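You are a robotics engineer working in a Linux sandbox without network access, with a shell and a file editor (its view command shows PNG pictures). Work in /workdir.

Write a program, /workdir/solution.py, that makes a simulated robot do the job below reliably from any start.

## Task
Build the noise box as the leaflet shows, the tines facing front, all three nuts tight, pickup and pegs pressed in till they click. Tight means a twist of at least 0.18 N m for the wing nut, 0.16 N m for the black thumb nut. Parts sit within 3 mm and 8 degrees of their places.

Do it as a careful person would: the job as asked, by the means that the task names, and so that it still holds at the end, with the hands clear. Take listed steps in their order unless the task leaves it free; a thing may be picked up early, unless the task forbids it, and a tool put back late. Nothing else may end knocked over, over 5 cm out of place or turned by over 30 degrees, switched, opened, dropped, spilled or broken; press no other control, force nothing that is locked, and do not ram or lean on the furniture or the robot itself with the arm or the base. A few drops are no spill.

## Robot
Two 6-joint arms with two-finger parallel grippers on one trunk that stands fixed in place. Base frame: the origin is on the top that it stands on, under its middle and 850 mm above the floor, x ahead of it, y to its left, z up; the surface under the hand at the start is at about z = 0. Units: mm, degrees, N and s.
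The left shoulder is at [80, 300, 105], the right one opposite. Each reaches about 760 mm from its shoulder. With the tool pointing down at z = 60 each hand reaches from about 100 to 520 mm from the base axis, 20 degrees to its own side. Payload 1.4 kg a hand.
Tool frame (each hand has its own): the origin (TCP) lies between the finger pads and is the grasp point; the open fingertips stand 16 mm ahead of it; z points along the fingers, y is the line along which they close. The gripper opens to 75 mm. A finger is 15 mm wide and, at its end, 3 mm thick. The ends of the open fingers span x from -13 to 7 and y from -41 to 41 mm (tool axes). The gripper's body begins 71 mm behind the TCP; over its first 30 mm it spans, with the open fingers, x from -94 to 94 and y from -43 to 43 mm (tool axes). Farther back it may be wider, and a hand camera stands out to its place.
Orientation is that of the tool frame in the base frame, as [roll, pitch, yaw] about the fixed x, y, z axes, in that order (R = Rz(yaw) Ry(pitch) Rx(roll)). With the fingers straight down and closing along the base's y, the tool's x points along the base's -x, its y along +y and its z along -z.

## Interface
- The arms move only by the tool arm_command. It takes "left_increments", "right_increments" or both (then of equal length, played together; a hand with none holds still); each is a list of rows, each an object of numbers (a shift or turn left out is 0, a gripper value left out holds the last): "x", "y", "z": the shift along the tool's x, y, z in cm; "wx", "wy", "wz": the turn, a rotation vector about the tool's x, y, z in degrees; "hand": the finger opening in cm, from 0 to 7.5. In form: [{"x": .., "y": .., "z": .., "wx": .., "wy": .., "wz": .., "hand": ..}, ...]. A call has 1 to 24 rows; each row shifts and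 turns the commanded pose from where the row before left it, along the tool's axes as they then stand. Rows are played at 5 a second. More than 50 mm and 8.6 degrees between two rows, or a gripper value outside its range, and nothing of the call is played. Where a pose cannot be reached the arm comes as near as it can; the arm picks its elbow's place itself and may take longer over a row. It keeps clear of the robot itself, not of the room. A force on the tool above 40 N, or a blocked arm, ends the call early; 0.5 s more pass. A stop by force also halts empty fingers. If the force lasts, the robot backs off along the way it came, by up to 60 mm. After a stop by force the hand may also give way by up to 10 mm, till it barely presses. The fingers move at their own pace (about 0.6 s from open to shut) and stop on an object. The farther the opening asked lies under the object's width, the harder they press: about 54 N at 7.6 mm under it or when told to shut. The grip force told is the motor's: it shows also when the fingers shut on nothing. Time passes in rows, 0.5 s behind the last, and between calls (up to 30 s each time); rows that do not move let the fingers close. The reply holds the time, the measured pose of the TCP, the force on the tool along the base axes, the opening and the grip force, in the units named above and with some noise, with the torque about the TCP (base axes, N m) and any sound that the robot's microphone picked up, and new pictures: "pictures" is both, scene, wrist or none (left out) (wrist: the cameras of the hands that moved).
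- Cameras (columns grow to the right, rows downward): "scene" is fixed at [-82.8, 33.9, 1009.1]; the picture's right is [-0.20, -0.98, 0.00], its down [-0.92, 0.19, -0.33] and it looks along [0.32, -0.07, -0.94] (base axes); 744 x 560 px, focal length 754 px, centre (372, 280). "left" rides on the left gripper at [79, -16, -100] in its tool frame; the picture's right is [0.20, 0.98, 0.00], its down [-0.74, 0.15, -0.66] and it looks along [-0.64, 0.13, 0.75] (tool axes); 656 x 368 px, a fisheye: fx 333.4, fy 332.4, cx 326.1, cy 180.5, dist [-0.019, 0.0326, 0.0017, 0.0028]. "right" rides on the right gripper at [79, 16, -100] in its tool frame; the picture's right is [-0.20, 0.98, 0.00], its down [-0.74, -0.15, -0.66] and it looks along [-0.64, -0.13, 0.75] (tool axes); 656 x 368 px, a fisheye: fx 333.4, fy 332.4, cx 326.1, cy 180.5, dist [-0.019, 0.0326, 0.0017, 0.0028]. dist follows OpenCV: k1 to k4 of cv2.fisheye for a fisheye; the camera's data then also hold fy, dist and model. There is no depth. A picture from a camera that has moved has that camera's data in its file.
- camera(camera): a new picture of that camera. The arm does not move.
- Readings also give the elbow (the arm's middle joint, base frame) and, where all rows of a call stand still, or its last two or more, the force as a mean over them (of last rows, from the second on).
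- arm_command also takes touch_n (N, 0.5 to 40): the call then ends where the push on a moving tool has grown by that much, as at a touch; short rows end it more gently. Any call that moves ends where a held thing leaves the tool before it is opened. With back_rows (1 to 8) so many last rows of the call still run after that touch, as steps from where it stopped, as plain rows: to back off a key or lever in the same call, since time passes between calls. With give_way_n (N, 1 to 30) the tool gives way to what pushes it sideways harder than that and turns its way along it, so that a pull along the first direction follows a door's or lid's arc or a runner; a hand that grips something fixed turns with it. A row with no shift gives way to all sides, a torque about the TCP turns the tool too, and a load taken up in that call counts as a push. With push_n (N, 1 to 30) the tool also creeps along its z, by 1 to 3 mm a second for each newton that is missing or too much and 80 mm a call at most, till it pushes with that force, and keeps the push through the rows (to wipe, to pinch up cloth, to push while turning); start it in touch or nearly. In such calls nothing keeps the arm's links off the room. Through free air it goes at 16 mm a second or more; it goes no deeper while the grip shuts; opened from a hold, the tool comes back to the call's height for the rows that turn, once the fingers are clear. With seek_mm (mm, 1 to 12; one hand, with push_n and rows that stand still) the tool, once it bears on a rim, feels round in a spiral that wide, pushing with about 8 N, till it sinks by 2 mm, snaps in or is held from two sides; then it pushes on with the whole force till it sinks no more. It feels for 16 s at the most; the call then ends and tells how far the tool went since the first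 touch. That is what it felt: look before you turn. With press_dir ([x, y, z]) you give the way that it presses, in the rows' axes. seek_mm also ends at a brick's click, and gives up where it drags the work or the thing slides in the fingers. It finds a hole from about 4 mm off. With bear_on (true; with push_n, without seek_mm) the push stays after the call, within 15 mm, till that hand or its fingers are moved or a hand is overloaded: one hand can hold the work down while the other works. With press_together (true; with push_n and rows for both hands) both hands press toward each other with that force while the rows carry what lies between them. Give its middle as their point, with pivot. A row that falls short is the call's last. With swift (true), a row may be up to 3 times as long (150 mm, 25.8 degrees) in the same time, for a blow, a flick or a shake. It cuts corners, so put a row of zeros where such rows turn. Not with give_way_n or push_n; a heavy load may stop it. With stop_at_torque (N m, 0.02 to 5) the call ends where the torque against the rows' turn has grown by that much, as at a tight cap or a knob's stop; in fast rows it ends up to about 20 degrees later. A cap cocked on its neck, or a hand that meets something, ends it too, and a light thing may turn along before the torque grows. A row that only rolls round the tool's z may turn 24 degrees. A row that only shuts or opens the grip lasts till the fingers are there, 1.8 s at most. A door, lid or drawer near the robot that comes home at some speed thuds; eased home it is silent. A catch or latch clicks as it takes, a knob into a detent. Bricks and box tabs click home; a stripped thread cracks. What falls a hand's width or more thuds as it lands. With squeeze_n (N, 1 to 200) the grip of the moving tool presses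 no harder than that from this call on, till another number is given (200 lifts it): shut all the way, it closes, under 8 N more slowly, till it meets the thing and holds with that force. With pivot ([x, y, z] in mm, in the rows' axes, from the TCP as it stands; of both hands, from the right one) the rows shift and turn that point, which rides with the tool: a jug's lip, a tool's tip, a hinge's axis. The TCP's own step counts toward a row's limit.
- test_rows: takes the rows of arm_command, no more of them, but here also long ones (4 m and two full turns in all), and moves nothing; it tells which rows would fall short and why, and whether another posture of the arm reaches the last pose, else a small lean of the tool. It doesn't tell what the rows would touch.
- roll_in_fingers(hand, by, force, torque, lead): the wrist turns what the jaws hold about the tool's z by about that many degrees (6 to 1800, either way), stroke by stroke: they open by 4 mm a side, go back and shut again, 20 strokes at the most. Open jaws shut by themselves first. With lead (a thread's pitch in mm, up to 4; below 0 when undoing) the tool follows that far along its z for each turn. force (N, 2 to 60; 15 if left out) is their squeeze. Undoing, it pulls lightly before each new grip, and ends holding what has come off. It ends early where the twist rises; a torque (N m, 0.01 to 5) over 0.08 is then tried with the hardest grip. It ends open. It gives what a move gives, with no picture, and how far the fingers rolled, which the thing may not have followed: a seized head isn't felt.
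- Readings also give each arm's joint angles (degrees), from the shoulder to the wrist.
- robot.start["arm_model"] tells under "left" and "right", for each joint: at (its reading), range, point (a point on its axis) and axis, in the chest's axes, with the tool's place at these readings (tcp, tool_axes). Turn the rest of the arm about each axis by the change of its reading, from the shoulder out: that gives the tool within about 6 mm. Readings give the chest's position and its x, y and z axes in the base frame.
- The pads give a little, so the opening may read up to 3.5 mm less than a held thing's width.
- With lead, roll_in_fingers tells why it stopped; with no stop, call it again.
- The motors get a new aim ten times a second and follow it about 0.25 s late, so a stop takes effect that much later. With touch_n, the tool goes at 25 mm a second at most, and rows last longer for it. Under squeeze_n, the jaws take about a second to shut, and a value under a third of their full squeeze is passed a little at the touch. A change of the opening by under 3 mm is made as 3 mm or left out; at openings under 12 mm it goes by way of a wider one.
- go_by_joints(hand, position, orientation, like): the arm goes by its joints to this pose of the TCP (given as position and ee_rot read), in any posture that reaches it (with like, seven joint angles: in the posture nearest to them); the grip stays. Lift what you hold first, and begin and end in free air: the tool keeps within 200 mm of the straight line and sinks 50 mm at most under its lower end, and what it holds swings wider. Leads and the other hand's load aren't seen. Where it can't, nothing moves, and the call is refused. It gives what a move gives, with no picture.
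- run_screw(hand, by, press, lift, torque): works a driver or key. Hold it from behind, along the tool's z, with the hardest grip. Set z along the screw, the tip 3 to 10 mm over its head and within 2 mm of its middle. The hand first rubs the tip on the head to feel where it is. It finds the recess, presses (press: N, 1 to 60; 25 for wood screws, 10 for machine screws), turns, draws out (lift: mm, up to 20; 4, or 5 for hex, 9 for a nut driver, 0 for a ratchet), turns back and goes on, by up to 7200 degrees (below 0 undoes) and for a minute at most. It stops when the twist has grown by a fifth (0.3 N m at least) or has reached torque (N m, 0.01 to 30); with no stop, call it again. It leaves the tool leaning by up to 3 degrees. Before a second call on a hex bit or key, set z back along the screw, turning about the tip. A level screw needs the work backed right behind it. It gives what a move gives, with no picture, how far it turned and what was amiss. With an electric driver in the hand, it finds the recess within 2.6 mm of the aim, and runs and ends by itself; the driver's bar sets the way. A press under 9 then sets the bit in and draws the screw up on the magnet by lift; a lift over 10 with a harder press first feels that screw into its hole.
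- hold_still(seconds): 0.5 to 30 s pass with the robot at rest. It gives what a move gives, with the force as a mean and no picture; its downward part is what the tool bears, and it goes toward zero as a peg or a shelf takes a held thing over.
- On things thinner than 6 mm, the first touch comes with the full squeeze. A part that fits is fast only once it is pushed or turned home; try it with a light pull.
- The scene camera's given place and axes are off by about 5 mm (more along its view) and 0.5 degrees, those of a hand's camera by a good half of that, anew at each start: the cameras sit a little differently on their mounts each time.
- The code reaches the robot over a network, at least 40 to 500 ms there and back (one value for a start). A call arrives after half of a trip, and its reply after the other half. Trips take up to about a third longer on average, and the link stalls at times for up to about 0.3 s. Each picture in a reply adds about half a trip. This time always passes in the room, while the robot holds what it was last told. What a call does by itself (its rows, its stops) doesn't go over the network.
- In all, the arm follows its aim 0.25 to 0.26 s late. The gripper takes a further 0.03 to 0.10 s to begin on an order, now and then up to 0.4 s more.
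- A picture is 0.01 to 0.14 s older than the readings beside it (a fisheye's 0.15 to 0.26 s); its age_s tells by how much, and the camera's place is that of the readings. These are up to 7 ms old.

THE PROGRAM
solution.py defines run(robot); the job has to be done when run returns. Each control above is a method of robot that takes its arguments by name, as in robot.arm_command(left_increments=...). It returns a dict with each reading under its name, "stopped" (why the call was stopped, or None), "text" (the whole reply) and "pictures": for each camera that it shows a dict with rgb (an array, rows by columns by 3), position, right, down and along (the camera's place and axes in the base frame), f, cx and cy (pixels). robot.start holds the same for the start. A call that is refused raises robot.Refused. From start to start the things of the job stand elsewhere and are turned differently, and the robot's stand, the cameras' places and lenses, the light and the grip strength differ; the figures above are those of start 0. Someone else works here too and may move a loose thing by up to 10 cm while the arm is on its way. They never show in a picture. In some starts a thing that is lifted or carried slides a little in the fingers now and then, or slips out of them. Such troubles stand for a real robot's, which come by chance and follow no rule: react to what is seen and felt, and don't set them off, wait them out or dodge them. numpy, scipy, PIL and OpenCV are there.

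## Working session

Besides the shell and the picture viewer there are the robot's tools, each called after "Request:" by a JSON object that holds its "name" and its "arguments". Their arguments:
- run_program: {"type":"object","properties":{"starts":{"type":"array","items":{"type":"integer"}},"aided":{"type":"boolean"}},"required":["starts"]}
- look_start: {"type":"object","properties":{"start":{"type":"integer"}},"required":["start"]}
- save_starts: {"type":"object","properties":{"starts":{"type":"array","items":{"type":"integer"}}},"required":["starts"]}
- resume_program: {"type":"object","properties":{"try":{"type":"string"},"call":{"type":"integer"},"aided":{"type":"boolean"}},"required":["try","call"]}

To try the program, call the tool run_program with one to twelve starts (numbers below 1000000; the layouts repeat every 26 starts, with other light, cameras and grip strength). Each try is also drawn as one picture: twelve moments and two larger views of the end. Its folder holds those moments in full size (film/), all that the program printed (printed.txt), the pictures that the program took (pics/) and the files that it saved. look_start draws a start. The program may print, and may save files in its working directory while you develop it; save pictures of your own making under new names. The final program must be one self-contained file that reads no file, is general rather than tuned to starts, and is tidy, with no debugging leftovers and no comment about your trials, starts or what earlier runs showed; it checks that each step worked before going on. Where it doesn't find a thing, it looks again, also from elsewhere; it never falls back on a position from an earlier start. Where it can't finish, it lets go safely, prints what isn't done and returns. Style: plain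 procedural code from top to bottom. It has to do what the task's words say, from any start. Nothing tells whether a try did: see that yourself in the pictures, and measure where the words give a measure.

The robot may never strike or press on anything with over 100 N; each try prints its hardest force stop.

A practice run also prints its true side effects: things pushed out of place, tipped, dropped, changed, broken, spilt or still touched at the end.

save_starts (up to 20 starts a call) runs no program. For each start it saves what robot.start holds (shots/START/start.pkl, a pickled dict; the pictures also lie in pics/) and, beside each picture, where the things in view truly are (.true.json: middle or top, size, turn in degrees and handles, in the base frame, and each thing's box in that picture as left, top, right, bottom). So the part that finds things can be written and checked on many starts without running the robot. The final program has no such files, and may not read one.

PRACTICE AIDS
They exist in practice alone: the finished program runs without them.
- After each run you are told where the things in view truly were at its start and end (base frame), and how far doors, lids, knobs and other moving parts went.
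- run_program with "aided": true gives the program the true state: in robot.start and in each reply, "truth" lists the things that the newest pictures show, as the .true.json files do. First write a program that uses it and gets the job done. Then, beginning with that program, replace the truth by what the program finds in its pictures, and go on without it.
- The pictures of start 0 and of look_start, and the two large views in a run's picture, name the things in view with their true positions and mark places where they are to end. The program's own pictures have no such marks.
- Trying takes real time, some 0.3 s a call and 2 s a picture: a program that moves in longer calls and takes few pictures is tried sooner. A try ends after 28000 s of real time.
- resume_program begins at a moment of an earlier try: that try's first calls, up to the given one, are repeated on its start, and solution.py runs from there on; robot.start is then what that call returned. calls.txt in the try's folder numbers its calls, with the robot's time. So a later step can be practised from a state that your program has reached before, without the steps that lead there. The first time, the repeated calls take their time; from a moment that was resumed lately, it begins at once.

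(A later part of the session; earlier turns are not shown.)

```bash
cd /workdir; cat src/g_planning.py
```

```text
# ---------------------------------------------------------------- planning

PARKED = np.array([0.0, -25, 80, 75, 90, 0])


def tool_pose(tips, heading, tilt):
    """The pose with the fingertips at a point, the camera facing one way and the fingers leaning that way."""
    return shift(0, 0, abs(tilt) / 10) @ pose(rz(heading) @ ry(180 - tilt), tips) @ inverse(TIPS)


def azimuth_of(hand, point):
    return np.degrees(np.arctan2(point[1] - 300 * SIDE[hand], point[0] - 60))


def hand_balls(hand, opening):
    """Balls (x, y, z, radius) in the tool's frame that cover the fingers, the gripper's body and the camera."""
    balls = []
    for z in np.linspace(16, -68, 15):
        thickness = np.interp(-z, (-16, 11, 55), (3, 7.4, 26))
        back = np.interp(-z, (-16, 6, 71), (-5, -24, -85))
        balls += [(x, side * (opening / 2 + y), z, 0) for x in np.linspace(back, 7.4, int((7.4 - back) / 7) + 2)
                  for y in (0, thickness) for side in (1, -1)]
    balls += [(x, y, -86, 16) for x in range(-80, 0, 17) for y in range(-40, 41, 20)]
    balls += [(-44, 0, z, 40) for z in (-115, -150, -185)] + [(x, -12 * SIDE[hand], -128, 24) for x in (10, 35, 60)]
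    return np.array(balls + [(84, -18 * SIDE[hand], -105, 18)], float)


def place_balls(T, balls):
    return np.c_[place(T, balls[:, :3]), balls[:, 3]]


def load_balls(name, T):
    points = SHAPES[name]['points']
    points = place(T, points[SHAPES[name]['rank'] < 120 / len(points)])
    return np.c_[points, np.zeros(len(points))]


def arm_balls(links):
    """Balls along the upper arm (the first six), the forearm and the wrist."""
    joints = links[1:5, :3, 3]
    points = np.vstack([np.linspace(a, b, count) for a, b, count in zip(joints, joints[1:], (6, 7, 2))])
    return np.c_[points, np.repeat([38.0, 45.0], (6, 9))]


def base_balls(hand, links):
    """Balls that cover an arm's foot and shoulder, with the margin that the robot keeps from them."""
    foot = np.array([(0, 0, 50, 45), (12, 75, 39, 34), (12, -75, 39, 34), (5, 86, -2, 32), (5, -86, -2, 32)])
    return np.vstack([foot + (60, 300 * SIDE[hand], 0, 0), np.r_[place(links[0], (23, 0, 102)), 43],
                      np.r_[place(links[1], (0, 0, 40)), 43]])


def obstacles(hand, name=None, tips=None):
    """What an arm has to keep off: solids as (planes, lowest corner, highest corner), the other arm's balls, and floors.

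    Leaves out a part. Floors are the solids that lie lower than the fingertips, if those are given."""
    solids, floors = [], []
    for shape, T in [(SHAPES[other], T) for other, T in layout().items() if other != name] + [(ROOM, np.eye(4))]:
        for corners, planes in zip(shape['solids'], shape['planes']):
            corners, planes = place(T, corners), planes @ inverse(T)
            if tips is not None and corners[:, 2].max() <= tips[2]:
                floors.append((planes, corners.min(0), corners.max(0)))
            elif tips is None or not hidden([planes], tips, tips[None] - (0, 0, 9), 1):
                solids.append((planes, corners.min(0), corners.max(0)))
    other = 'left' if hand == 'right' else 'right'
    links = link_poses(other, arms[other]['q'] if tips is None else PARKED)
    body = place_balls(links[6], hand_balls(other, 75)[::-3] + (0, 0, 0, 8))
    return solids, np.vstack([arm_balls(links), base_balls(other, links), body]) + (0, 0, 0, 15), floors


def room_between(mine, theirs):
    return (cdist(mine[:, :3], theirs[:, :3]) - mine[:, 3:] - theirs[:, 3]).min()


def own_room(hand, q, balls):
    """The room between balls on the tool and the arm's own foot, shoulder and upper arm."""
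    links = link_poses(hand, q)
    return room_between(place_balls(links[6], balls), np.vstack([arm_balls(links)[:6], base_balls(hand, links)]))


def room_to(solids, balls, most):
    """The least room between some solids and some balls."""
    centres, radii, room = balls[:, :3], balls[:, 3], most
    low, high = (centres - radii[:, None]).min(0) - most, (centres + radii[:, None]).max(0) + most
    for planes, first, last in solids:
        if (first < high).all() and (last > low).all():
            outside = length(np.maximum(np.maximum(first - centres, centres - last), 0)) - radii
            near = outside < room
            if near.any():
                beyond = (centres[near] @ planes[:, :3].T + planes[:, 3]).max(1) - radii[near]
                room = min(room, np.where(beyond < 0, beyond, np.maximum(beyond, outside[near])).min())
    return room


def clearance(hand, q, balls, around, most=40.0):
    """The least room between the obstacles and the arm at readings q, with these balls on its tool."""
    every = np.vstack([place_balls(true_tool(hand, q), balls), arm_balls(link_poses(hand, q))[2:]])
    return room_to(around[0], every, min(most, room_between(every, around[1]), own_room(hand, q, balls)))


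def off_floors(T, balls, floors):
    """The room between the floors and the tool at T, less a margin for all but the fingertips."""
    return room_to(floors, place_balls(T, np.c_[balls[:, :3], balls[:, 3] + np.clip(-balls[:, 2] / 15, 0, 5)]), 100)


def raised(hand, T, height):
    """Joint angles for the tool that much over pose T, leaning and moved outward as far as reach and room need."""
    turn, balls, choices = rz(azimuth_of(hand, T[:3, 3])), carried_balls(hand), []
    for outward in (0, 0.3, 0.6, 0.9):
        leaning = (joints_for(hand, pose(turn @ ry(-lean) @ turn.T @ T[:3, :3], T[:3, 3] + turn @ (outward * height, 0, height)))
                   for lean in range(0, 61, 4))
        choices += itertools.islice((q for q in leaning if q is not None), 1)
        if not choices or own_room(hand, choices[-1], balls) > 12:
            break
    return max(choices, key=lambda q: own_room(hand, q, balls), default=None)


def carried_balls(hand):
    load = arms[hand]['load']
    balls = hand_balls(hand, arms[hand]['opening'])
    return np.vstack([balls, load_balls(load['name'], load['pose'])]) if load else balls


def route(hand, goal):
    """The corners of a roomy and short way to the joint angles of the goal; None if there is none."""
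    start, balls, around = arms[hand]['q'], carried_balls(hand), obstacles(hand)
    at_start, at_goal = (clearance(hand, q, balls, around) for q in (start, goal))
    if at_goal < -2:
        return None
    least = min(at_start, at_goal, 12) - 3
    leave, arrive = ([q] + [raised(hand, true_tool(hand, q), height) for height in (35, 80, 140)] for q in (start, goal))
    drawn_in = [np.r_[q[0], PARKED[1:5], q[5]] for q in (start, goal)]
    nodes = [q for q in leave + drawn_in + arrive[::-1] if q is not None]
    best = [(0.0, [])]
    for k, end in enumerate(nodes[1:], 1):
        choices = [(np.inf, [])]
        for (cost, corners), begin_at in zip(best, nodes[:k]):
            span = 5 * np.abs(end - begin_at).max()
            steps = np.linspace(begin_at, end, int(span / 22) + 2)
            cost += span + 20
            for q in steps[1:]:
                if cost >= min(choices, key=lambda choice: choice[0])[0]:
                    break
                height = place(true_tool(hand, q), balls[:, :3])[:, 2].min()
                room = clearance(hand, q, balls, around)
                risk = 0.006 * (40 - room) ** 2 + (0.01 * max(height - 120, 0) if arms[hand]['load'] else 0)
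                near_end = min(np.abs(q - start).max(), np.abs(q - goal).max()) < 10
                cost += np.inf if room < (least if near_end else max(least, 0)) else risk * span / (len(steps) - 1)
            choices.append((cost, corners + [end]))
        best.append(min(choices, key=lambda choice: choice[0]))
    return best[-1][1] if np.isfinite(best[-1][0]) else None


def travel(hand, goal):
    return goal is not None and follow(hand, route(hand, goal))


def site_cost(hand, T, balls, around, rise, roll=0):
    """How awkward it is to come straight down on pose T from that much over it."""
    if off_floors(T, balls, around[2]) < 0.5:
        return np.inf
    path = [joints_for(hand, shift(0, 0, height) @ T) for height in (-4, 0, rise / 2, rise)]
    if any(q is None for q in path):
        return np.inf
    spare = np.minimum(JOINT_HIGH - path, path - JOINT_LOW).min() - 3
    room = min(clearance(hand, q, balls, around, 20) for q in path[1:])
    if room < 1:
        return np.inf
    far = max(length(T[:2, 3] - (60, 300 * SIDE[hand])) - 380, 0)
    stretch = max(68 - path[-1][2], 0)
    return (150 / room + 60 / (spare + 0.5) ** 2 + ((path[0][5] - roll * SIDE[hand]) / 60) ** 2 + far / 40
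            + (stretch / 10) ** 2 + 20 * times_tried(hand, T))


def seat_pose(name, height=0):
    return landmark('box') @ shift(*SEATS[name]) @ shift(0, 0, height)


def entry_height(name):
    """How high over its seat a part is when it meets its bolt or hole."""
    x, y, z = SEATS[name]
    return {STUDS[0][1]: STUD_TIP, POST[1]: POST_TIP}.get(y, 0) - z


def times_tried(hand, T):
    """How often the present step has come to nothing with the tool near this pose."""
    return sum(side == hand and (length(gap(T, other).reshape(2, 3)) < (30, 20)).all() for side, other in session['tried'])


def lies(T):
    return T[2, 2] < 0.85


def grip_on(name, heading, tilt):
    """The tool's pose in an upright part's frame."""
    return tool_pose(GRIPS[name][0], heading, tilt)


def box_in_view(hand, T, opening):
    """How many points of the box's edges a hand's camera would see with the tool at T."""
    lens, seat = session['robot'].start['pictures'][hand], inverse(camera_seat(hand))
    box = seat @ inverse(T) @ landmark('box')
    blockers = [(gripper_shape(opening), seat)] + [(SHAPES[name], box @ X) for name, X in mounted.items() if 'bell' in name]
    return len(outline(lens, SHAPES['box'], box, blockers)['points'])


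def head_room(name, grip):
    """How far over a grip the fingertips pass clear of the part."""
    T = things[name]
    return max(place(T, SHAPES[name]['points'])[:, 2].max() - (T @ grip @ TIPS)[2, 3] + 8, 22)


def seat_cost(hand, name, grip, around):
    T, width, entry = seat_pose(name) @ grip, GRIPS[name][1], entry_height(name)
    cost = site_cost(hand, T, hand_balls(hand, width + 10), around, entry + 12, 90 if 'nut' in name else 0)
    if cost < np.inf:
        cost += 1000 / max(min(box_in_view(hand, shift(0, 0, height) @ T, width) for height in (0, entry + 12)) - 140, 0.1)
    return cost


def plan_grip(name, spare=22):
    """The best hand for a part, its opening and the tool's pose in the part's frame, for taking it and for fitting it.

    The fingers open by the spare more than the part is wide, or by less where room is short."""
    if lies(things[name]):
        return plan_rescue(name)
    opening = min(GRIPS[name][1] + min(spare, 15 if name in racked and 'peg' in name else 22), 75)
    anyhow, best = range(0, 360, 15), (np.inf, None)
    headings = (0, 180) if name in PERIODS else anyhow
    for hand in SIDE:
        at_pick, at_seat = (obstacles(hand, name, place(T, GRIPS[name][0])) for T in (things[name], seat_pose(name)))
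        wide = hand_balls(hand, opening)
        rise = max(head_room(name, grip_on(name, 0, 0)) + 3, (entry_height(name) + 12) * on_axis(name, things[name]))
        for tilt in (0, 8, -8, 16, -16, 24, -24, 32, -32, 40):
            lean_cost = (tilt / 8) ** 2 * (2 if name in SOCKETS and tilt < -10 else 0.7)
            if lean_cost + 15 > best[0]:
                continue
            picks = {h: site_cost(hand, things[name] @ grip_on(name, h, tilt), wide, at_pick, rise) for h in headings}
            if min(picks.values()) == np.inf:
                continue
            seats = {h: seat_cost(hand, name, grip_on(name, h, tilt), at_seat)
                     for h in (headings if name in ('bridge', 'comb') else anyhow)}
            for a, b in itertools.product(picks, seats):
                cost = picks[a] + seats[b] + lean_cost
                if cost < best[0] and (a == b or name != 'comb'):
                    best = (cost, {'hand': hand, 'width': GRIPS[name][1], 'opening': opening,
                                   'grip': grip_on(name, a, tilt), 'fits': True})
    return plan_grip(name, spare / 2) if best[0] > 90 and spare > 6 else best[1]


def slant_of(name, axis, direction):
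    """The angle between a part's axis and a direction."""
    along = axis @ direction
    return np.degrees(np.arccos(np.clip(abs(along) if name in REVERSIBLE else along, -1, 1)))


def grip_on_fallen(waist, heading, tilt):
    return tool_pose(waist + rz(heading) @ (tilt / 12, 0, -4), heading, tilt)


def slanted_seat_cost(hand, name, grip):
    around = obstacles(hand, name, place(seat_pose(name) @ grip, TIPS[:3, 3]))
    return min(seat_cost(hand, name, pose(rz(turn)) @ grip, around) for turn in range(0, 360, 15))


def plan_rescue(name):
    """Like plan_grip, for a fallen part. It is taken aslant, so that the hand can turn it upright.

    A peg cannot stand, and goes straight into its socket; where it cannot be taken so, it is first moved into the open."""
    T, choices = things[name], []
    across = T[:3, 0] if 'wing' in name else T[:3, 1] if name == 'comb' else np.cross(T[:3, 2], (0, 0, 1))
    headings = np.degrees(np.arctan2(across[1], across[0])) + (np.array([90, 270]) if length(across) > 0.3 else np.arange(0, 360, 30))
    for hand, (height, width) in itertools.product(SIDE, WAISTS[name]):
        waist = place(T, (0, 0, height))
        around = obstacles(hand, name, waist - (0, 0, 4))
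        for spare, heading, tilt in itertools.product((18, 8), headings, range(-51, 52, 6)):
            tool = grip_on_fallen(waist, heading, tilt)
            plan = {'hand': hand, 'width': width, 'opening': min(width + spare, 75), 'grip': inverse(T) @ tool, 'fits': False}
            cost = site_cost(hand, tool, hand_balls(hand, plan['opening']), around, 30) + 200 / spare
            slant = slant_of(name, T[:3, 2], -tool[:3, 2])
            if cost < np.inf and name in SOCKETS and height > 25 and 40 < slant < 67:
                choices.append((cost + slanted_seat_cost(hand, name, plan['grip']), dict(plan, fits=True)))
            choices.append((cost + (60 + (tilt / 12) ** 2 if name in SOCKETS else 2 * max(slant, 42)), plan))
    cost, plan = min(choices, key=lambda choice: choice[0])
    return plan if cost < np.inf else None


def slanted_grips(name):
    """Hands and grips by which a part that lies level can be brought upright, each with what it costs at a peg's socket."""
    level, grips = pose(ry(90)), []
    for hand, (heading, tilt) in itertools.product(SIDE, ((0, -33), (180, 33))):
        grip = inverse(level) @ grip_on_fallen(place(level, (0, 0, WAISTS[name][0][0])), heading, tilt)
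        grips.append((hand, grip, slanted_seat_cost(hand, name, grip) if name in SOCKETS else 0))
    return grips


def open_spots(hand, name):
    """The roomiest points of the table within easy reach of a hand."""
    solids = [solid for solid in obstacles(hand, name)[0] if solid[2][2] > 1]
    spots = [np.array((x, y, 0.0)) for x, y in itertools.product(range(120, 480, 35), range(-350, 300, 35))]
    return sorted(spots, key=lambda spot: abs(length(spot[:2] - (60, 300 * SIDE[hand])) - 320) / 6
                  - room_to(solids, np.r_[spot + (0, 0, 8), 0][None], 70))[:30]


def release_attitudes(hand, balls, floors):
    """Poses of the tool that leave the held part on the table, a peg level and another part upright, and what they miss by.

    An upturned bell tips over only from well beyond its edge, and is let go from a little higher for that."""
    load, attitudes = arms[hand]['load'], []
    name = load['name']
    for tilt in range(-80, 81, 2):
        T = pose(ry(180 - tilt))
        points = place(T @ load['pose'], SHAPES[name]['points'])
        T = shift(*-points.mean(0)[:2], 0.5 - points[:, 2].min()) @ T
        drop = max(100 - off_floors(shift(300, 0, 99) @ T, balls, floors), 0)
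        slant = slant_of(name, (T @ load['pose'])[:3, 2], (0, 0, 1))
        amiss = abs(slant - 90) if name in SOCKETS else slant
        attitudes.append((amiss + drop * (0.2 if name in CROWNS and slant > 57 else 3), shift(0, 0, drop) @ T))
    return sorted(attitudes, key=lambda attitude: attitude[0])[:12:3]


def plan_release(hand):
    """The tool's pose for setting the held part down in the open, so that it is easily taken again."""
    load, best = arms[hand]['load'], (np.inf, None)
    name, balls = load['name'], hand_balls(hand, min(arms[hand]['opening'] + 15, 75))
    spots, grips = open_spots(hand, name), slanted_grips(name) if name in FALLS else []
    around = {side: obstacles(side, name, spots[0] + (0, 0, 1)) for side in SIDE}
    solids, _, floors = around[hand]
    for (amiss, attitude), spot, heading in itertools.product(release_attitudes(hand, balls, floors), spots, range(0, 360, 30)):
        T = pose(rz(heading), spot) @ attitude
        X, cost = T @ load['pose'], 2 * amiss
        if cost + 12 < best[0]:
            cost += site_cost(hand, T, balls, around[hand], 40) + 300 / max(room_to(solids, load_balls(name, X), 60), 0.1)
            if cost < best[0] and X[2, 2] < 0.4:
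                level = pose(rz(yaw_of(X @ pose(ry(-90)))) @ ry(90), (*X[:2, 3], 8))
                cost += min([120] + [later + site_cost(side, level @ grip, hand_balls(side, 34), around[side], 30)
                                     for side, grip, later in grips if later < 120])
            best = min(best, (cost, T), key=lambda choice: choice[0])
    return best[1]


def plan_turn(hand):
    """How the held part is best turned on its seat; None if it cannot be fitted as it is held."""
    load = arms[hand]['load']
    name, grip = load['name'], inverse(load['pose'])
    around = obstacles(hand, name, place(seat_pose(name) @ grip, TIPS[:3, 3]))
    turns = {'bridge': (0, 180), 'comb': (0,)}.get(name, range(0, 360, 15))
    cost, turn = min((seat_cost(hand, name, pose(rz(turn)) @ grip, around), turn) for turn in turns)
    return turn if cost < np.inf else None


def viewpoint(hand, target, eyes):
    """Joint angles from which a hand's camera has a free view of a point: handy ones, away from these earlier eyes."""
    balls, around, best = hand_balls(hand, 75), obstacles(hand), (np.inf, None)
    for heading, tilt, distance in itertools.product(range(0, 360, 30), (-30, -15, 0, 15, 30), (220, 280, 340)):
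        R = rz(heading) @ ry(180 - tilt)
        T = pose(R, target - R @ place(camera_seat(hand), np.array([0, -0.25, 0.97]) * distance))
        q, eye = joints_for(hand, T) if T[2, 3] > 90 else None, (T @ camera_seat(hand))[:3, 3]
        if q is not None and abs(q[5]) < 105:
            apart = min([length(np.cross(eye - target, other - target)) / length(other - target) / distance for other in eyes], default=0)
            cost = abs(tilt) / 15 + abs(q[5]) / 60 + abs(distance - 260) / 50 - 8 * min(apart, 0.7)
            if cost < best[0] and clearance(hand, q, balls, around) > 20 and not hidden(
                    [solid[0] for solid in around[0]], eye, (target + 0.15 * (eye - target))[None], 0):
                best = cost, q
    return best[1]
```

```bash
cd /workdir; cat src/h_finding.py src/i_seeing.py
```

```text
# ---------------------------------------------------------------- finding things

def camera_pose(picture):
    return session['scene'] if picture['camera'] == 'scene' else true_camera(picture['camera'])


def in_the_way(picture, name):
    """The shapes that may hide a thing in a picture, with their poses in the camera's frame."""
    view, hand = inverse(camera_pose(picture)), picture['camera']
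    blockers = [(SHAPES[other], view @ T) for other, T in layout().items() if other != name]
    if hand in SIDE:
        seat, load = inverse(camera_seat(hand)), arms[hand]['load']
        blockers.append((gripper_shape(arms[hand]['opening']), seat))
        if load and load['name'] != name:
            blockers.append((SHAPES[load['name']], seat @ load['pose']))
    return blockers


def developed(picture, camera):
    """Prepares a picture, with the table's tint in it; where too little of the table shows, the last one holds."""
    picture = dict(prepare(picture), camera=camera)
    points = place(inverse(camera_pose(picture)), list(itertools.product(range(80, 450, 12), range(-380, 300, 12), [0])))
    points = points[in_frame(picture, project(picture, points)) & (points[:, 2] > 0)]
    for shape, X in in_the_way(picture, None):
        points = points[~hidden(shape['planes'], inverse(X)[:3, 3], place(inverse(X), points), 3)]
    tints = picture['tints'][tuple(project(picture, points).astype(int).T[::-1])]
    tints = tints[length(tints[:, :2] - GREY[:2]) < 0.15]
    if len(tints) > 60:
        session['table', camera] = np.median(tints, 0)
    return dict(picture, table=session.get(('table', camera), GREY))


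def snap(camera):
    return developed(session['robot'].camera(camera=camera)['pictures'][camera], camera)


def merit(picture, name, found):
    """How well a fitted shape agrees with a picture, by its edges and its colours, from 0 to 2."""
    edge = found['edge']
    if found['share'] == 0:
        return 0.0
    return found['share'] + contrast(paint(picture, PAINTS[name]), edge['pixels'][None], edge, 2.5)[0]


def peg_merit(picture, name, found):
    """The merit of a peg, chiefly that of its worse end. A coil has no colour, and is known by its ridges."""
    edge, top = found['edge'], PEG_LENGTHS[name]
    ends = [edge['points'][:, 2] < 24.5, edge['points'][:, 2] > (24.5 if 'spring' in name else top - 17)]
    axis = project(picture, place(found['pose'], np.linspace((0, 0, 26), (0, 0, top - 4), top - 29)))
    if min(end.sum() for end in ends) < 10 or length(axis[-1] - axis[0]) < 0.7 * len(axis):
        return 0.0
    foot, head = ({key: edge[key][end] for key in ('pixels', 'normals', 'painted', 'found')} for end in ends)
    worths = [merit(picture, name, {'edge': end, 'share': end['found'].mean()}) for end in (foot, head)]
    if 'spring' in name:
        ridges = np.abs(np.diff(sample(picture['tints'][..., 2], axis + np.array([(0, 0), (2, 2), (2, -2)])[:, None]), 2))
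        worths[1] += min(np.percentile(ridges.mean(0), 25) / 0.035, 0.8)
    return 0.7 * min(worths) + 0.3 * max(worths)


def sight(picture, name, T, span, turn):
    """Looks for a thing within a span and a turn from pose T. Gives its pose, its merit and how much of it shows."""
    shape, mask, view = SHAPES[name], paint(picture, PAINTS[name]), inverse(camera_pose(picture))
    middle = shape['solids'][0].mean(0)
    pixel, size = length(place(view, T[:3, 3])) / picture['f'], length((shape['points'] - middle) @ T[:2, :3].T).max()
    blockers, grid = in_the_way(picture, name), np.inf
    while grid > 1.5 * pixel:
        grid = max(span / 9, 1.5 * pixel)
        step = min(np.degrees(2.5 * grid / size), 20)
        turns = np.arange(-int(turn / step), int(turn / step) + 1) * step
        starts = [view @ pose(rz(angle) @ T[:3, :3], place(T, middle)) @ shift(*-middle) for angle in turns]
        T = inverse(view) @ scan(picture, shape, starts, view[:3, :2].T, span, blockers if len(starts) < 8 else (), mask)
        span, turn = 2 * grid, min(turn, step)
    lean = 4 if lies(T) and name in SOCKETS else 0.5
    axes = block_diag(T[:3, :3], T[:3, :3]).T * (3, 3, 2.5, lean, lean, 3 if turn else 0.1)
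    found = fit(picture, shape, view @ T, axes @ axes.T, blockers, (4, 2.5, 2))
    seen = inverse(view) @ found['pose']
    eye, direction = inverse(view)[:3, 3], place(seen, middle) - inverse(view)[:3, 3]
    T = pose(rz(gap(T, seen)[5]) @ T[:3, :3], T[:3, 3])
    T[:3, 3] += eye + direction * (place(T, middle)[2] - eye[2]) / direction[2] - place(T, middle)
    return T, (peg_merit if name in SOCKETS else merit)(picture, name, found), found['edge']['shown']


def blobs(picture, colour):
    """The patches of a colour in a picture: their directions in the base frame, and their solid angles."""
    mask = cv2.morphologyEx((paint(picture, (colour,)) > 0.5).astype(np.uint8), cv2.MORPH_OPEN, np.ones((2, 2)))
    _, _, stats, middles = cv2.connectedComponentsWithStats(mask)
    return zip(rays(picture, middles[1:]) @ camera_pose(picture)[:3, :3].T, stats[1:, 4] / picture['f'] ** 2)


def over(name, point, margin=0):
    """Whether a point is over the box or the stand."""
    half = SHAPES[name]['solids'][0].max(0)[:2]
    return name in layout() and (np.abs(place(inverse(layout()[name]), point)[:2]) < half + margin).all()


def rests(name):
    """The poses in which a thing may rest over the origin, each with the height of its ground."""
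    if name in ('box', 'stand'):
        return [(shift(0, 0, BOX_TOP * (name == 'box')), 0)]
    turns = [np.eye(3)] * (name not in SOCKETS) + FALLS.get(name, []) * (name in fallen)
    return [(pose(R, (0, 0, ground - (SHAPES[name]['points'] @ R[2]).min())), ground)
            for R in turns for ground in (0, STAND_TOP, BOX_TOP)]


def candidates(picture, name):
    """Poses, on the table, the stand or the box, at which a thing would cover a patch of its colour."""
    camera, corners, colour = camera_pose(picture), SHAPES[name]['solids'][0], PAINTS[name][0]
    taken = [place(T, solid.mean(0)) - camera[:3, 3] for other, T in layout().items() for solid in SHAPES[other]['solids']
             if other != name and other in SEATS and colour in PAINTS[other]]
    poses = [things['stand'] @ shift(*STAND_HOLES[name], 6)] if name in SOCKETS and 'stand' in things else []
    for (direction, solid_angle), (rest, ground) in itertools.product(blobs(picture, colour), rests(name)):
        middle = place(rest, corners.mean(0))
        spot = camera[:3, 3] + direction * (middle[2] - camera[2, 3]) / min(direction[2], -0.2)
        if direction[2] > -0.2 or not (20 < spot[0] < 640 and -450 < spot[1] < 350):
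            continue
        if {0: name in SEATS and spot[2] < BOX_TOP and over('box', spot), STAND_TOP: not over('stand', spot, 30 * (name in SOCKETS)),
                BOX_TOP: not over('box', spot, 20 * (name in SOCKETS))}[ground]:
            continue
        T = shift(*(spot - middle)) @ rest
        area = cv2.contourArea(cv2.convexHull(project(picture, place(inverse(camera) @ T, corners)).astype(np.float32)))
        if 0.25 < solid_angle * picture['f'] ** 2 / (area + 1) < (3.5 if 'wing' in name else 1.6) and area > 20:
            poses += [T] if all(length(np.cross(direction, other)) > 8 for other in taken) else []
    return poses


def shaded(picture):
    """The picture with its brightness measured against the shade around each pixel."""
    levels = np.clip((picture['tints'][..., 2] - picture['table'][2]) * 100 + 100, 40, 100).astype(np.uint8)
    return dict(picture, paints={}, table=picture['table'] + (cv2.medianBlur(levels, 61)[..., None] / 100 - 1) * (0, 0, 1))


def best_sighting(picture, name):
    """The pose at which a picture most likely shows a thing, and its merit."""
    size, best = length(SHAPES[name]['points'][:, :2]).max(), (None, 0)
    for view in [picture] + ([shaded(picture)] if PAINTS[name][0] in ('white', 'black') else []):
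        for T in candidates(view, name):
            if outline(view, SHAPES[name], inverse(camera_pose(view)) @ T, in_the_way(view, name))['shown'] > 0.3:
                turn = 180 if T[2, 2] > -0.9 and lies(T) else PERIODS.get(name, 0) / 2
                T, worth, shown = sight(view, name, T, 3 + 0.4 * size, turn)
                if worth > best[1] and shown > (0.4 if name == 'box' else 0.65):
                    best = T, worth
    return best


def find_box(picture):
    """Takes note of the box, with its sockets and bolts the right way round; tells whether it shows."""
    T, worth = best_sighting(picture, 'box')
    if worth > 0.8:
        both = [sight(picture, 'box', T @ pose(rz(turn)), 4, 1) for turn in (0, 180)]
        set_landmark('box', max(both, key=lambda found: found[1] - 0.03 * found[0][1, 0])[0], (9, 9, 0.01, 0.01, 0.01, 1.5))
    return worth > 0.8


def find_leaflet(picture):
    """The leaflet leans against the wall ahead."""
    found = [sight(picture, 'leaflet', pose(rz(-90), (500, y, 0)), 80, 5) for y in (-150, 0, 150)]
    things['leaflet'] = max(found, key=lambda found: found[1])[0]


def alike(name, T):
    """Of the poses in which a thing looks as it does at T, the one that is turned least from the last one known."""
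    last = things.get(name, lost.get(name))
    if last is None or lies(T) or lies(last):
        return T
    turn = yaw_of(T) - yaw_of(last)
    return T @ pose(rz(wrap(turn, PERIODS.get(name, 1e-3)) - turn))


def note_stand(picture, T):
    """Takes note of the stand and its pegs, whose heads tell which way round it is."""
    def heads_seen(S):
        heads = {name: place(inverse(camera_pose(picture)) @ S, (*STAND_HOLES[name], PEG_LENGTHS[name] - 2)) for name in racked}
        return sum(sample(paint(picture, PAINTS[name][:1]), project(picture, head[None, None]))[0, 0]
                   for name, head in heads.items() if 'peg' in name)
    lead = heads_seen(T) - heads_seen(T @ pose(rz(180)))
    if abs(lead) > 1.5 or 'stand' in (*things, *lost):
        things['stand'] = T @ pose(rz(180)) if lead < -1.5 else T
        things.update({name: things['stand'] @ shift(*STAND_HOLES[name], 6) for name in racked})


def note_part(name, T):
    things[name] = alike(name, T)
    (racked.add if name in SOCKETS and not lies(T) else racked.discard)(name)


def on_axis(name, T):
    """Whether a part at pose T is right over its seat, or on it."""
    return name in SEATS and not lies(T) and length(T[:2, 3] - seat_pose(name)[:2, 3]) < 5


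def loose_things():
    held = [arm['load']['name'] for arm in arms.values() if arm['load']]
    return [name for name in ('stand', *SEATS) if name not in (*mounted, *(racked - fallen), *held)
            and not (name in things and (lies(things[name]) or on_axis(name, things[name])))]


def notice(picture):
    """Takes note of the leaflet and of the loose things that a hand's picture shows."""
    T, worth, shown = sight(picture, 'leaflet', things['leaflet'], 30, 3)
    if worth > 1.3 and shown > 0.3 and camera_pose(picture)[2, 3] > 200 and length(gap(T, things['leaflet'])[:3]) < 45:
        things['leaflet'] = T
    for name in sorted(loose_things(), key=lambda name: name in things):
        T, worth = best_sighting(picture, name)
        if worth > (1.15 if name in fallen else 1.4):
            far = length(T[:3, 3] - camera_pose(picture)[:3, 3]) > 380
            if far and name in things and length(T[:3, 3] - things[name][:3, 3]) < 25:
                continue
            if name == 'stand':
                note_stand(picture, alike(name, T))
            else:
                note_part(name, T)


# ---------------------------------------------------------------- measuring with the hands' cameras

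def convinces(picture, name, found):
    if name == 'box':
        return found['share'] > 0.6
    return found['share'] > 0.65 or found['share'] > 0.45 and merit(picture, name, found) > 0.9


def see_fingers(picture):
    """Learns from the fingers' edges how the camera sits on the hand."""
    hand = picture['camera']
    shape, seat = finger_edges(arms[hand]['opening']), SLOT[hand][10:16]

    def predict(mean):
        return inverse(camera_seat(hand, mean))
    X, H = slopes(predict, belief['mean'], seat)
    X = scan(picture, shape, [shift(0, 0, depth) @ X for depth in (-8, -4, 0, 4, 8)], X[:3, :2].T, 6)
    found = fit(picture, shape, X, H @ belief['cov'] @ H.T + np.diag([1, 1, 1, 0.1, 0.1, 0.1]) ** 2)
    if found['share'] > 0.6:
        learn(predict, seat, found)
    return found['share'] > 0.6


def see(picture, name):
    """Finds the box, or the part that is the landmark, near where it is expected, and learns from it.

    Gives the share of its edges that were found: 0 if it is not there, None if too little of it would show."""
    hand, slot = picture['camera'], 'box' if name == 'box' else 'part'
    shape, blockers, indices = SHAPES[name], in_the_way(picture, name), np.r_[SLOT[hand], SLOT[slot]]

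    def predict(mean):
        return inverse(true_camera(hand, mean)) @ landmark(slot, mean)
    X, H = slopes(predict, belief['mean'], indices)
    doubt = H @ belief['cov'] @ H.T
    spread, reaches = np.sqrt(np.diag(doubt)), (6, 4, 2.5, 2)
    unsure = spread[:3].max() > 1.5
    if len(outline(picture, shape, X, blockers)['points']) < (20 if slot == 'part' else 110 if unsure else 60):
        return None
    if unsure or slot == 'part':
        turns = np.arange(-2, 3) * spread[5] if spread[5] > 1 else [0]
        depths = (0, -15, 15) if spread[2] > 6 and slot == 'box' else [0]
        leans = np.arange(-3, 4) * 3.5 if spread[3:5].max() > 3 and slot == 'part' else [0]
        X = scan(picture, shape, [X @ twist(np.r_[0, 0, step]) for step in itertools.product(depths, leans, leans, turns)],
                 true_camera(hand)[:2, :3], min(3 * spread[:2].max() + 3, 60), blockers, paint(picture, PAINTS[name]))
        reaches = (12, 9) + reaches if spread[:3].max() > 3 and slot == 'box' else reaches
    found = fit(picture, shape, X, 4 * doubt + np.diag([0.5, 0.5, 0.5, 0.2, 0.2, 0.2]) ** 2, blockers, reaches)
    if not convinces(picture, name, found):
        return 0
    error = np.diag((0.1, 0.1, 0.15, 0.05, 0.05, 0.05)) ** 2
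    if slot == 'part':
        size = length(shape['points'] - shape['points'].mean(0)).mean()
        error = doubt_about(shift(*GRIPS[name][0]), (0.15, 0.15, 0.15, 40 / size, 40 / size, 0.5))
        depth = (inverse(X)[:3, 3] - GRIPS[name][0]) * 0.3 / size
        error[:3, :3] += np.outer(depth, depth)
    found['information'] = np.linalg.solve(np.eye(6) + found['information'] @ error, found['information'])
    learn(predict, indices, found)
    return found['share']


def box_may_slide(spread):
    k = SLOT['box']
    belief['cov'][k, k] += np.square([spread, spread, 0, 0, 0, spread / 3])


def see_box(picture):
    """Keeps track of the box, also if it has slid."""
    seen, cov = see(picture, 'box'), belief['cov'].copy()
    for spread in (3, 12):
        if seen == 0:
            box_may_slide(spread)
            seen = see(picture, 'box')
    if not seen:
        belief['cov'] = cov
    return seen


def news(found, other):
    """How many of the edge points that were found for one pose lie off the outline of another."""
    return (cdist(found['edge']['pixels'][found['edge']['found']], other['edge']['pixels']).min(1, initial=9) > 2.5).sum()


def see_load(picture, spread):
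    """Finds the held part anew. It is off by this spread (tool axes, at the fingertips), or more if it has slid."""
    load, seat = arms[picture['camera']]['load'], camera_seat(picture['camera'])
    name, tips = load['name'], inverse(load['pose']) @ TIPS
    shape, blockers, X = SHAPES[name], in_the_way(picture, name), inverse(seat) @ load['pose']
    found = fit(picture, shape, X, doubt_about(tips, spread), blockers)
    starts = [X @ tips @ pose(ry(turn)) @ inverse(tips) for turn in range(-24, 25, 3)]
    start = scan(picture, shape, starts, seat[[0, 2], :3], 12, blockers, paint(picture, PAINTS[name]))
    slid = fit(picture, shape, start, doubt_about(tips, (1.5, 0.3, 1.5, 1, 4, 1)), blockers)
    strain = np.abs(untwist(inverse(X @ tips) @ found['pose'] @ tips) / spread).max()
    doubtful = strain > 5 or found['share'] < 0.8 * load['share']
    gain = ((slid['edge']['found'] - 1 / 3).sum() - (found['edge']['found'] - 1 / 3).sum()) / max(len(found['edge']['found']), 20)
    if news(slid, found) >= news(found, slid) and (doubtful and gain > 0.02 or 'peg' in name and gain > 0.1
                                                   or gain > -0.03 and merit(picture, name, slid) > merit(picture, name, found) + 0.5):
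        found = slid
    if found['share'] < 0.45 or merit(picture, name, found) < 0.5:
        return False
    load.update(pose=seat @ found['pose'], share=max(found['share'], 0.95 * load['share']))
    return True


def see_mounted(picture, name, height, turn):
    """Finds a part on its bolt or in its hole anew; it may be off by that height and turn."""
    box, shape, blockers = inverse(camera_pose(picture)) @ landmark('box'), SHAPES[name], in_the_way(picture, name)
    turns = np.arange(-int(turn / 4), int(turn / 4) + 1) * 4
    leans = (0, -3, 3, -6, 6) if name in SOCKETS and name not in clicked else (0,)
    starts = [box @ mounted[name] @ twist(np.r_[0, 0, step]) for step in itertools.product(range(-height, height + 1), leans, leans, turns)]
    start = scan(picture, shape, starts, box[:3, :2].T, 0, blockers, paint(picture, PAINTS[name]))
    doubt = np.diag([0.2, 0.2, 1, 0.4 * len(leans), 0.4 * len(leans), min(turn, 3) + 0.01]) ** 2
    found, other = (fit(picture, shape, X, doubt, blockers, (4, 2.5, 2)) for X in (box @ mounted[name], start))
    if other['share'] + merit(picture, name, other) / 2 > found['share'] + merit(picture, name, found) / 2 + 0.05:
        found = other
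    X = upright_on_seat(name, inverse(box) @ found['pose'])
    if not convinces(picture, name, found) or X[2, 3] < SEATS[name][2] - 4:
        return False
    mounted[name] = X
    return True


def upright_on_seat(name, X):
    return pose(rz(yaw_of(X)), (*SEATS[name][:2], X[2, 3]))
```

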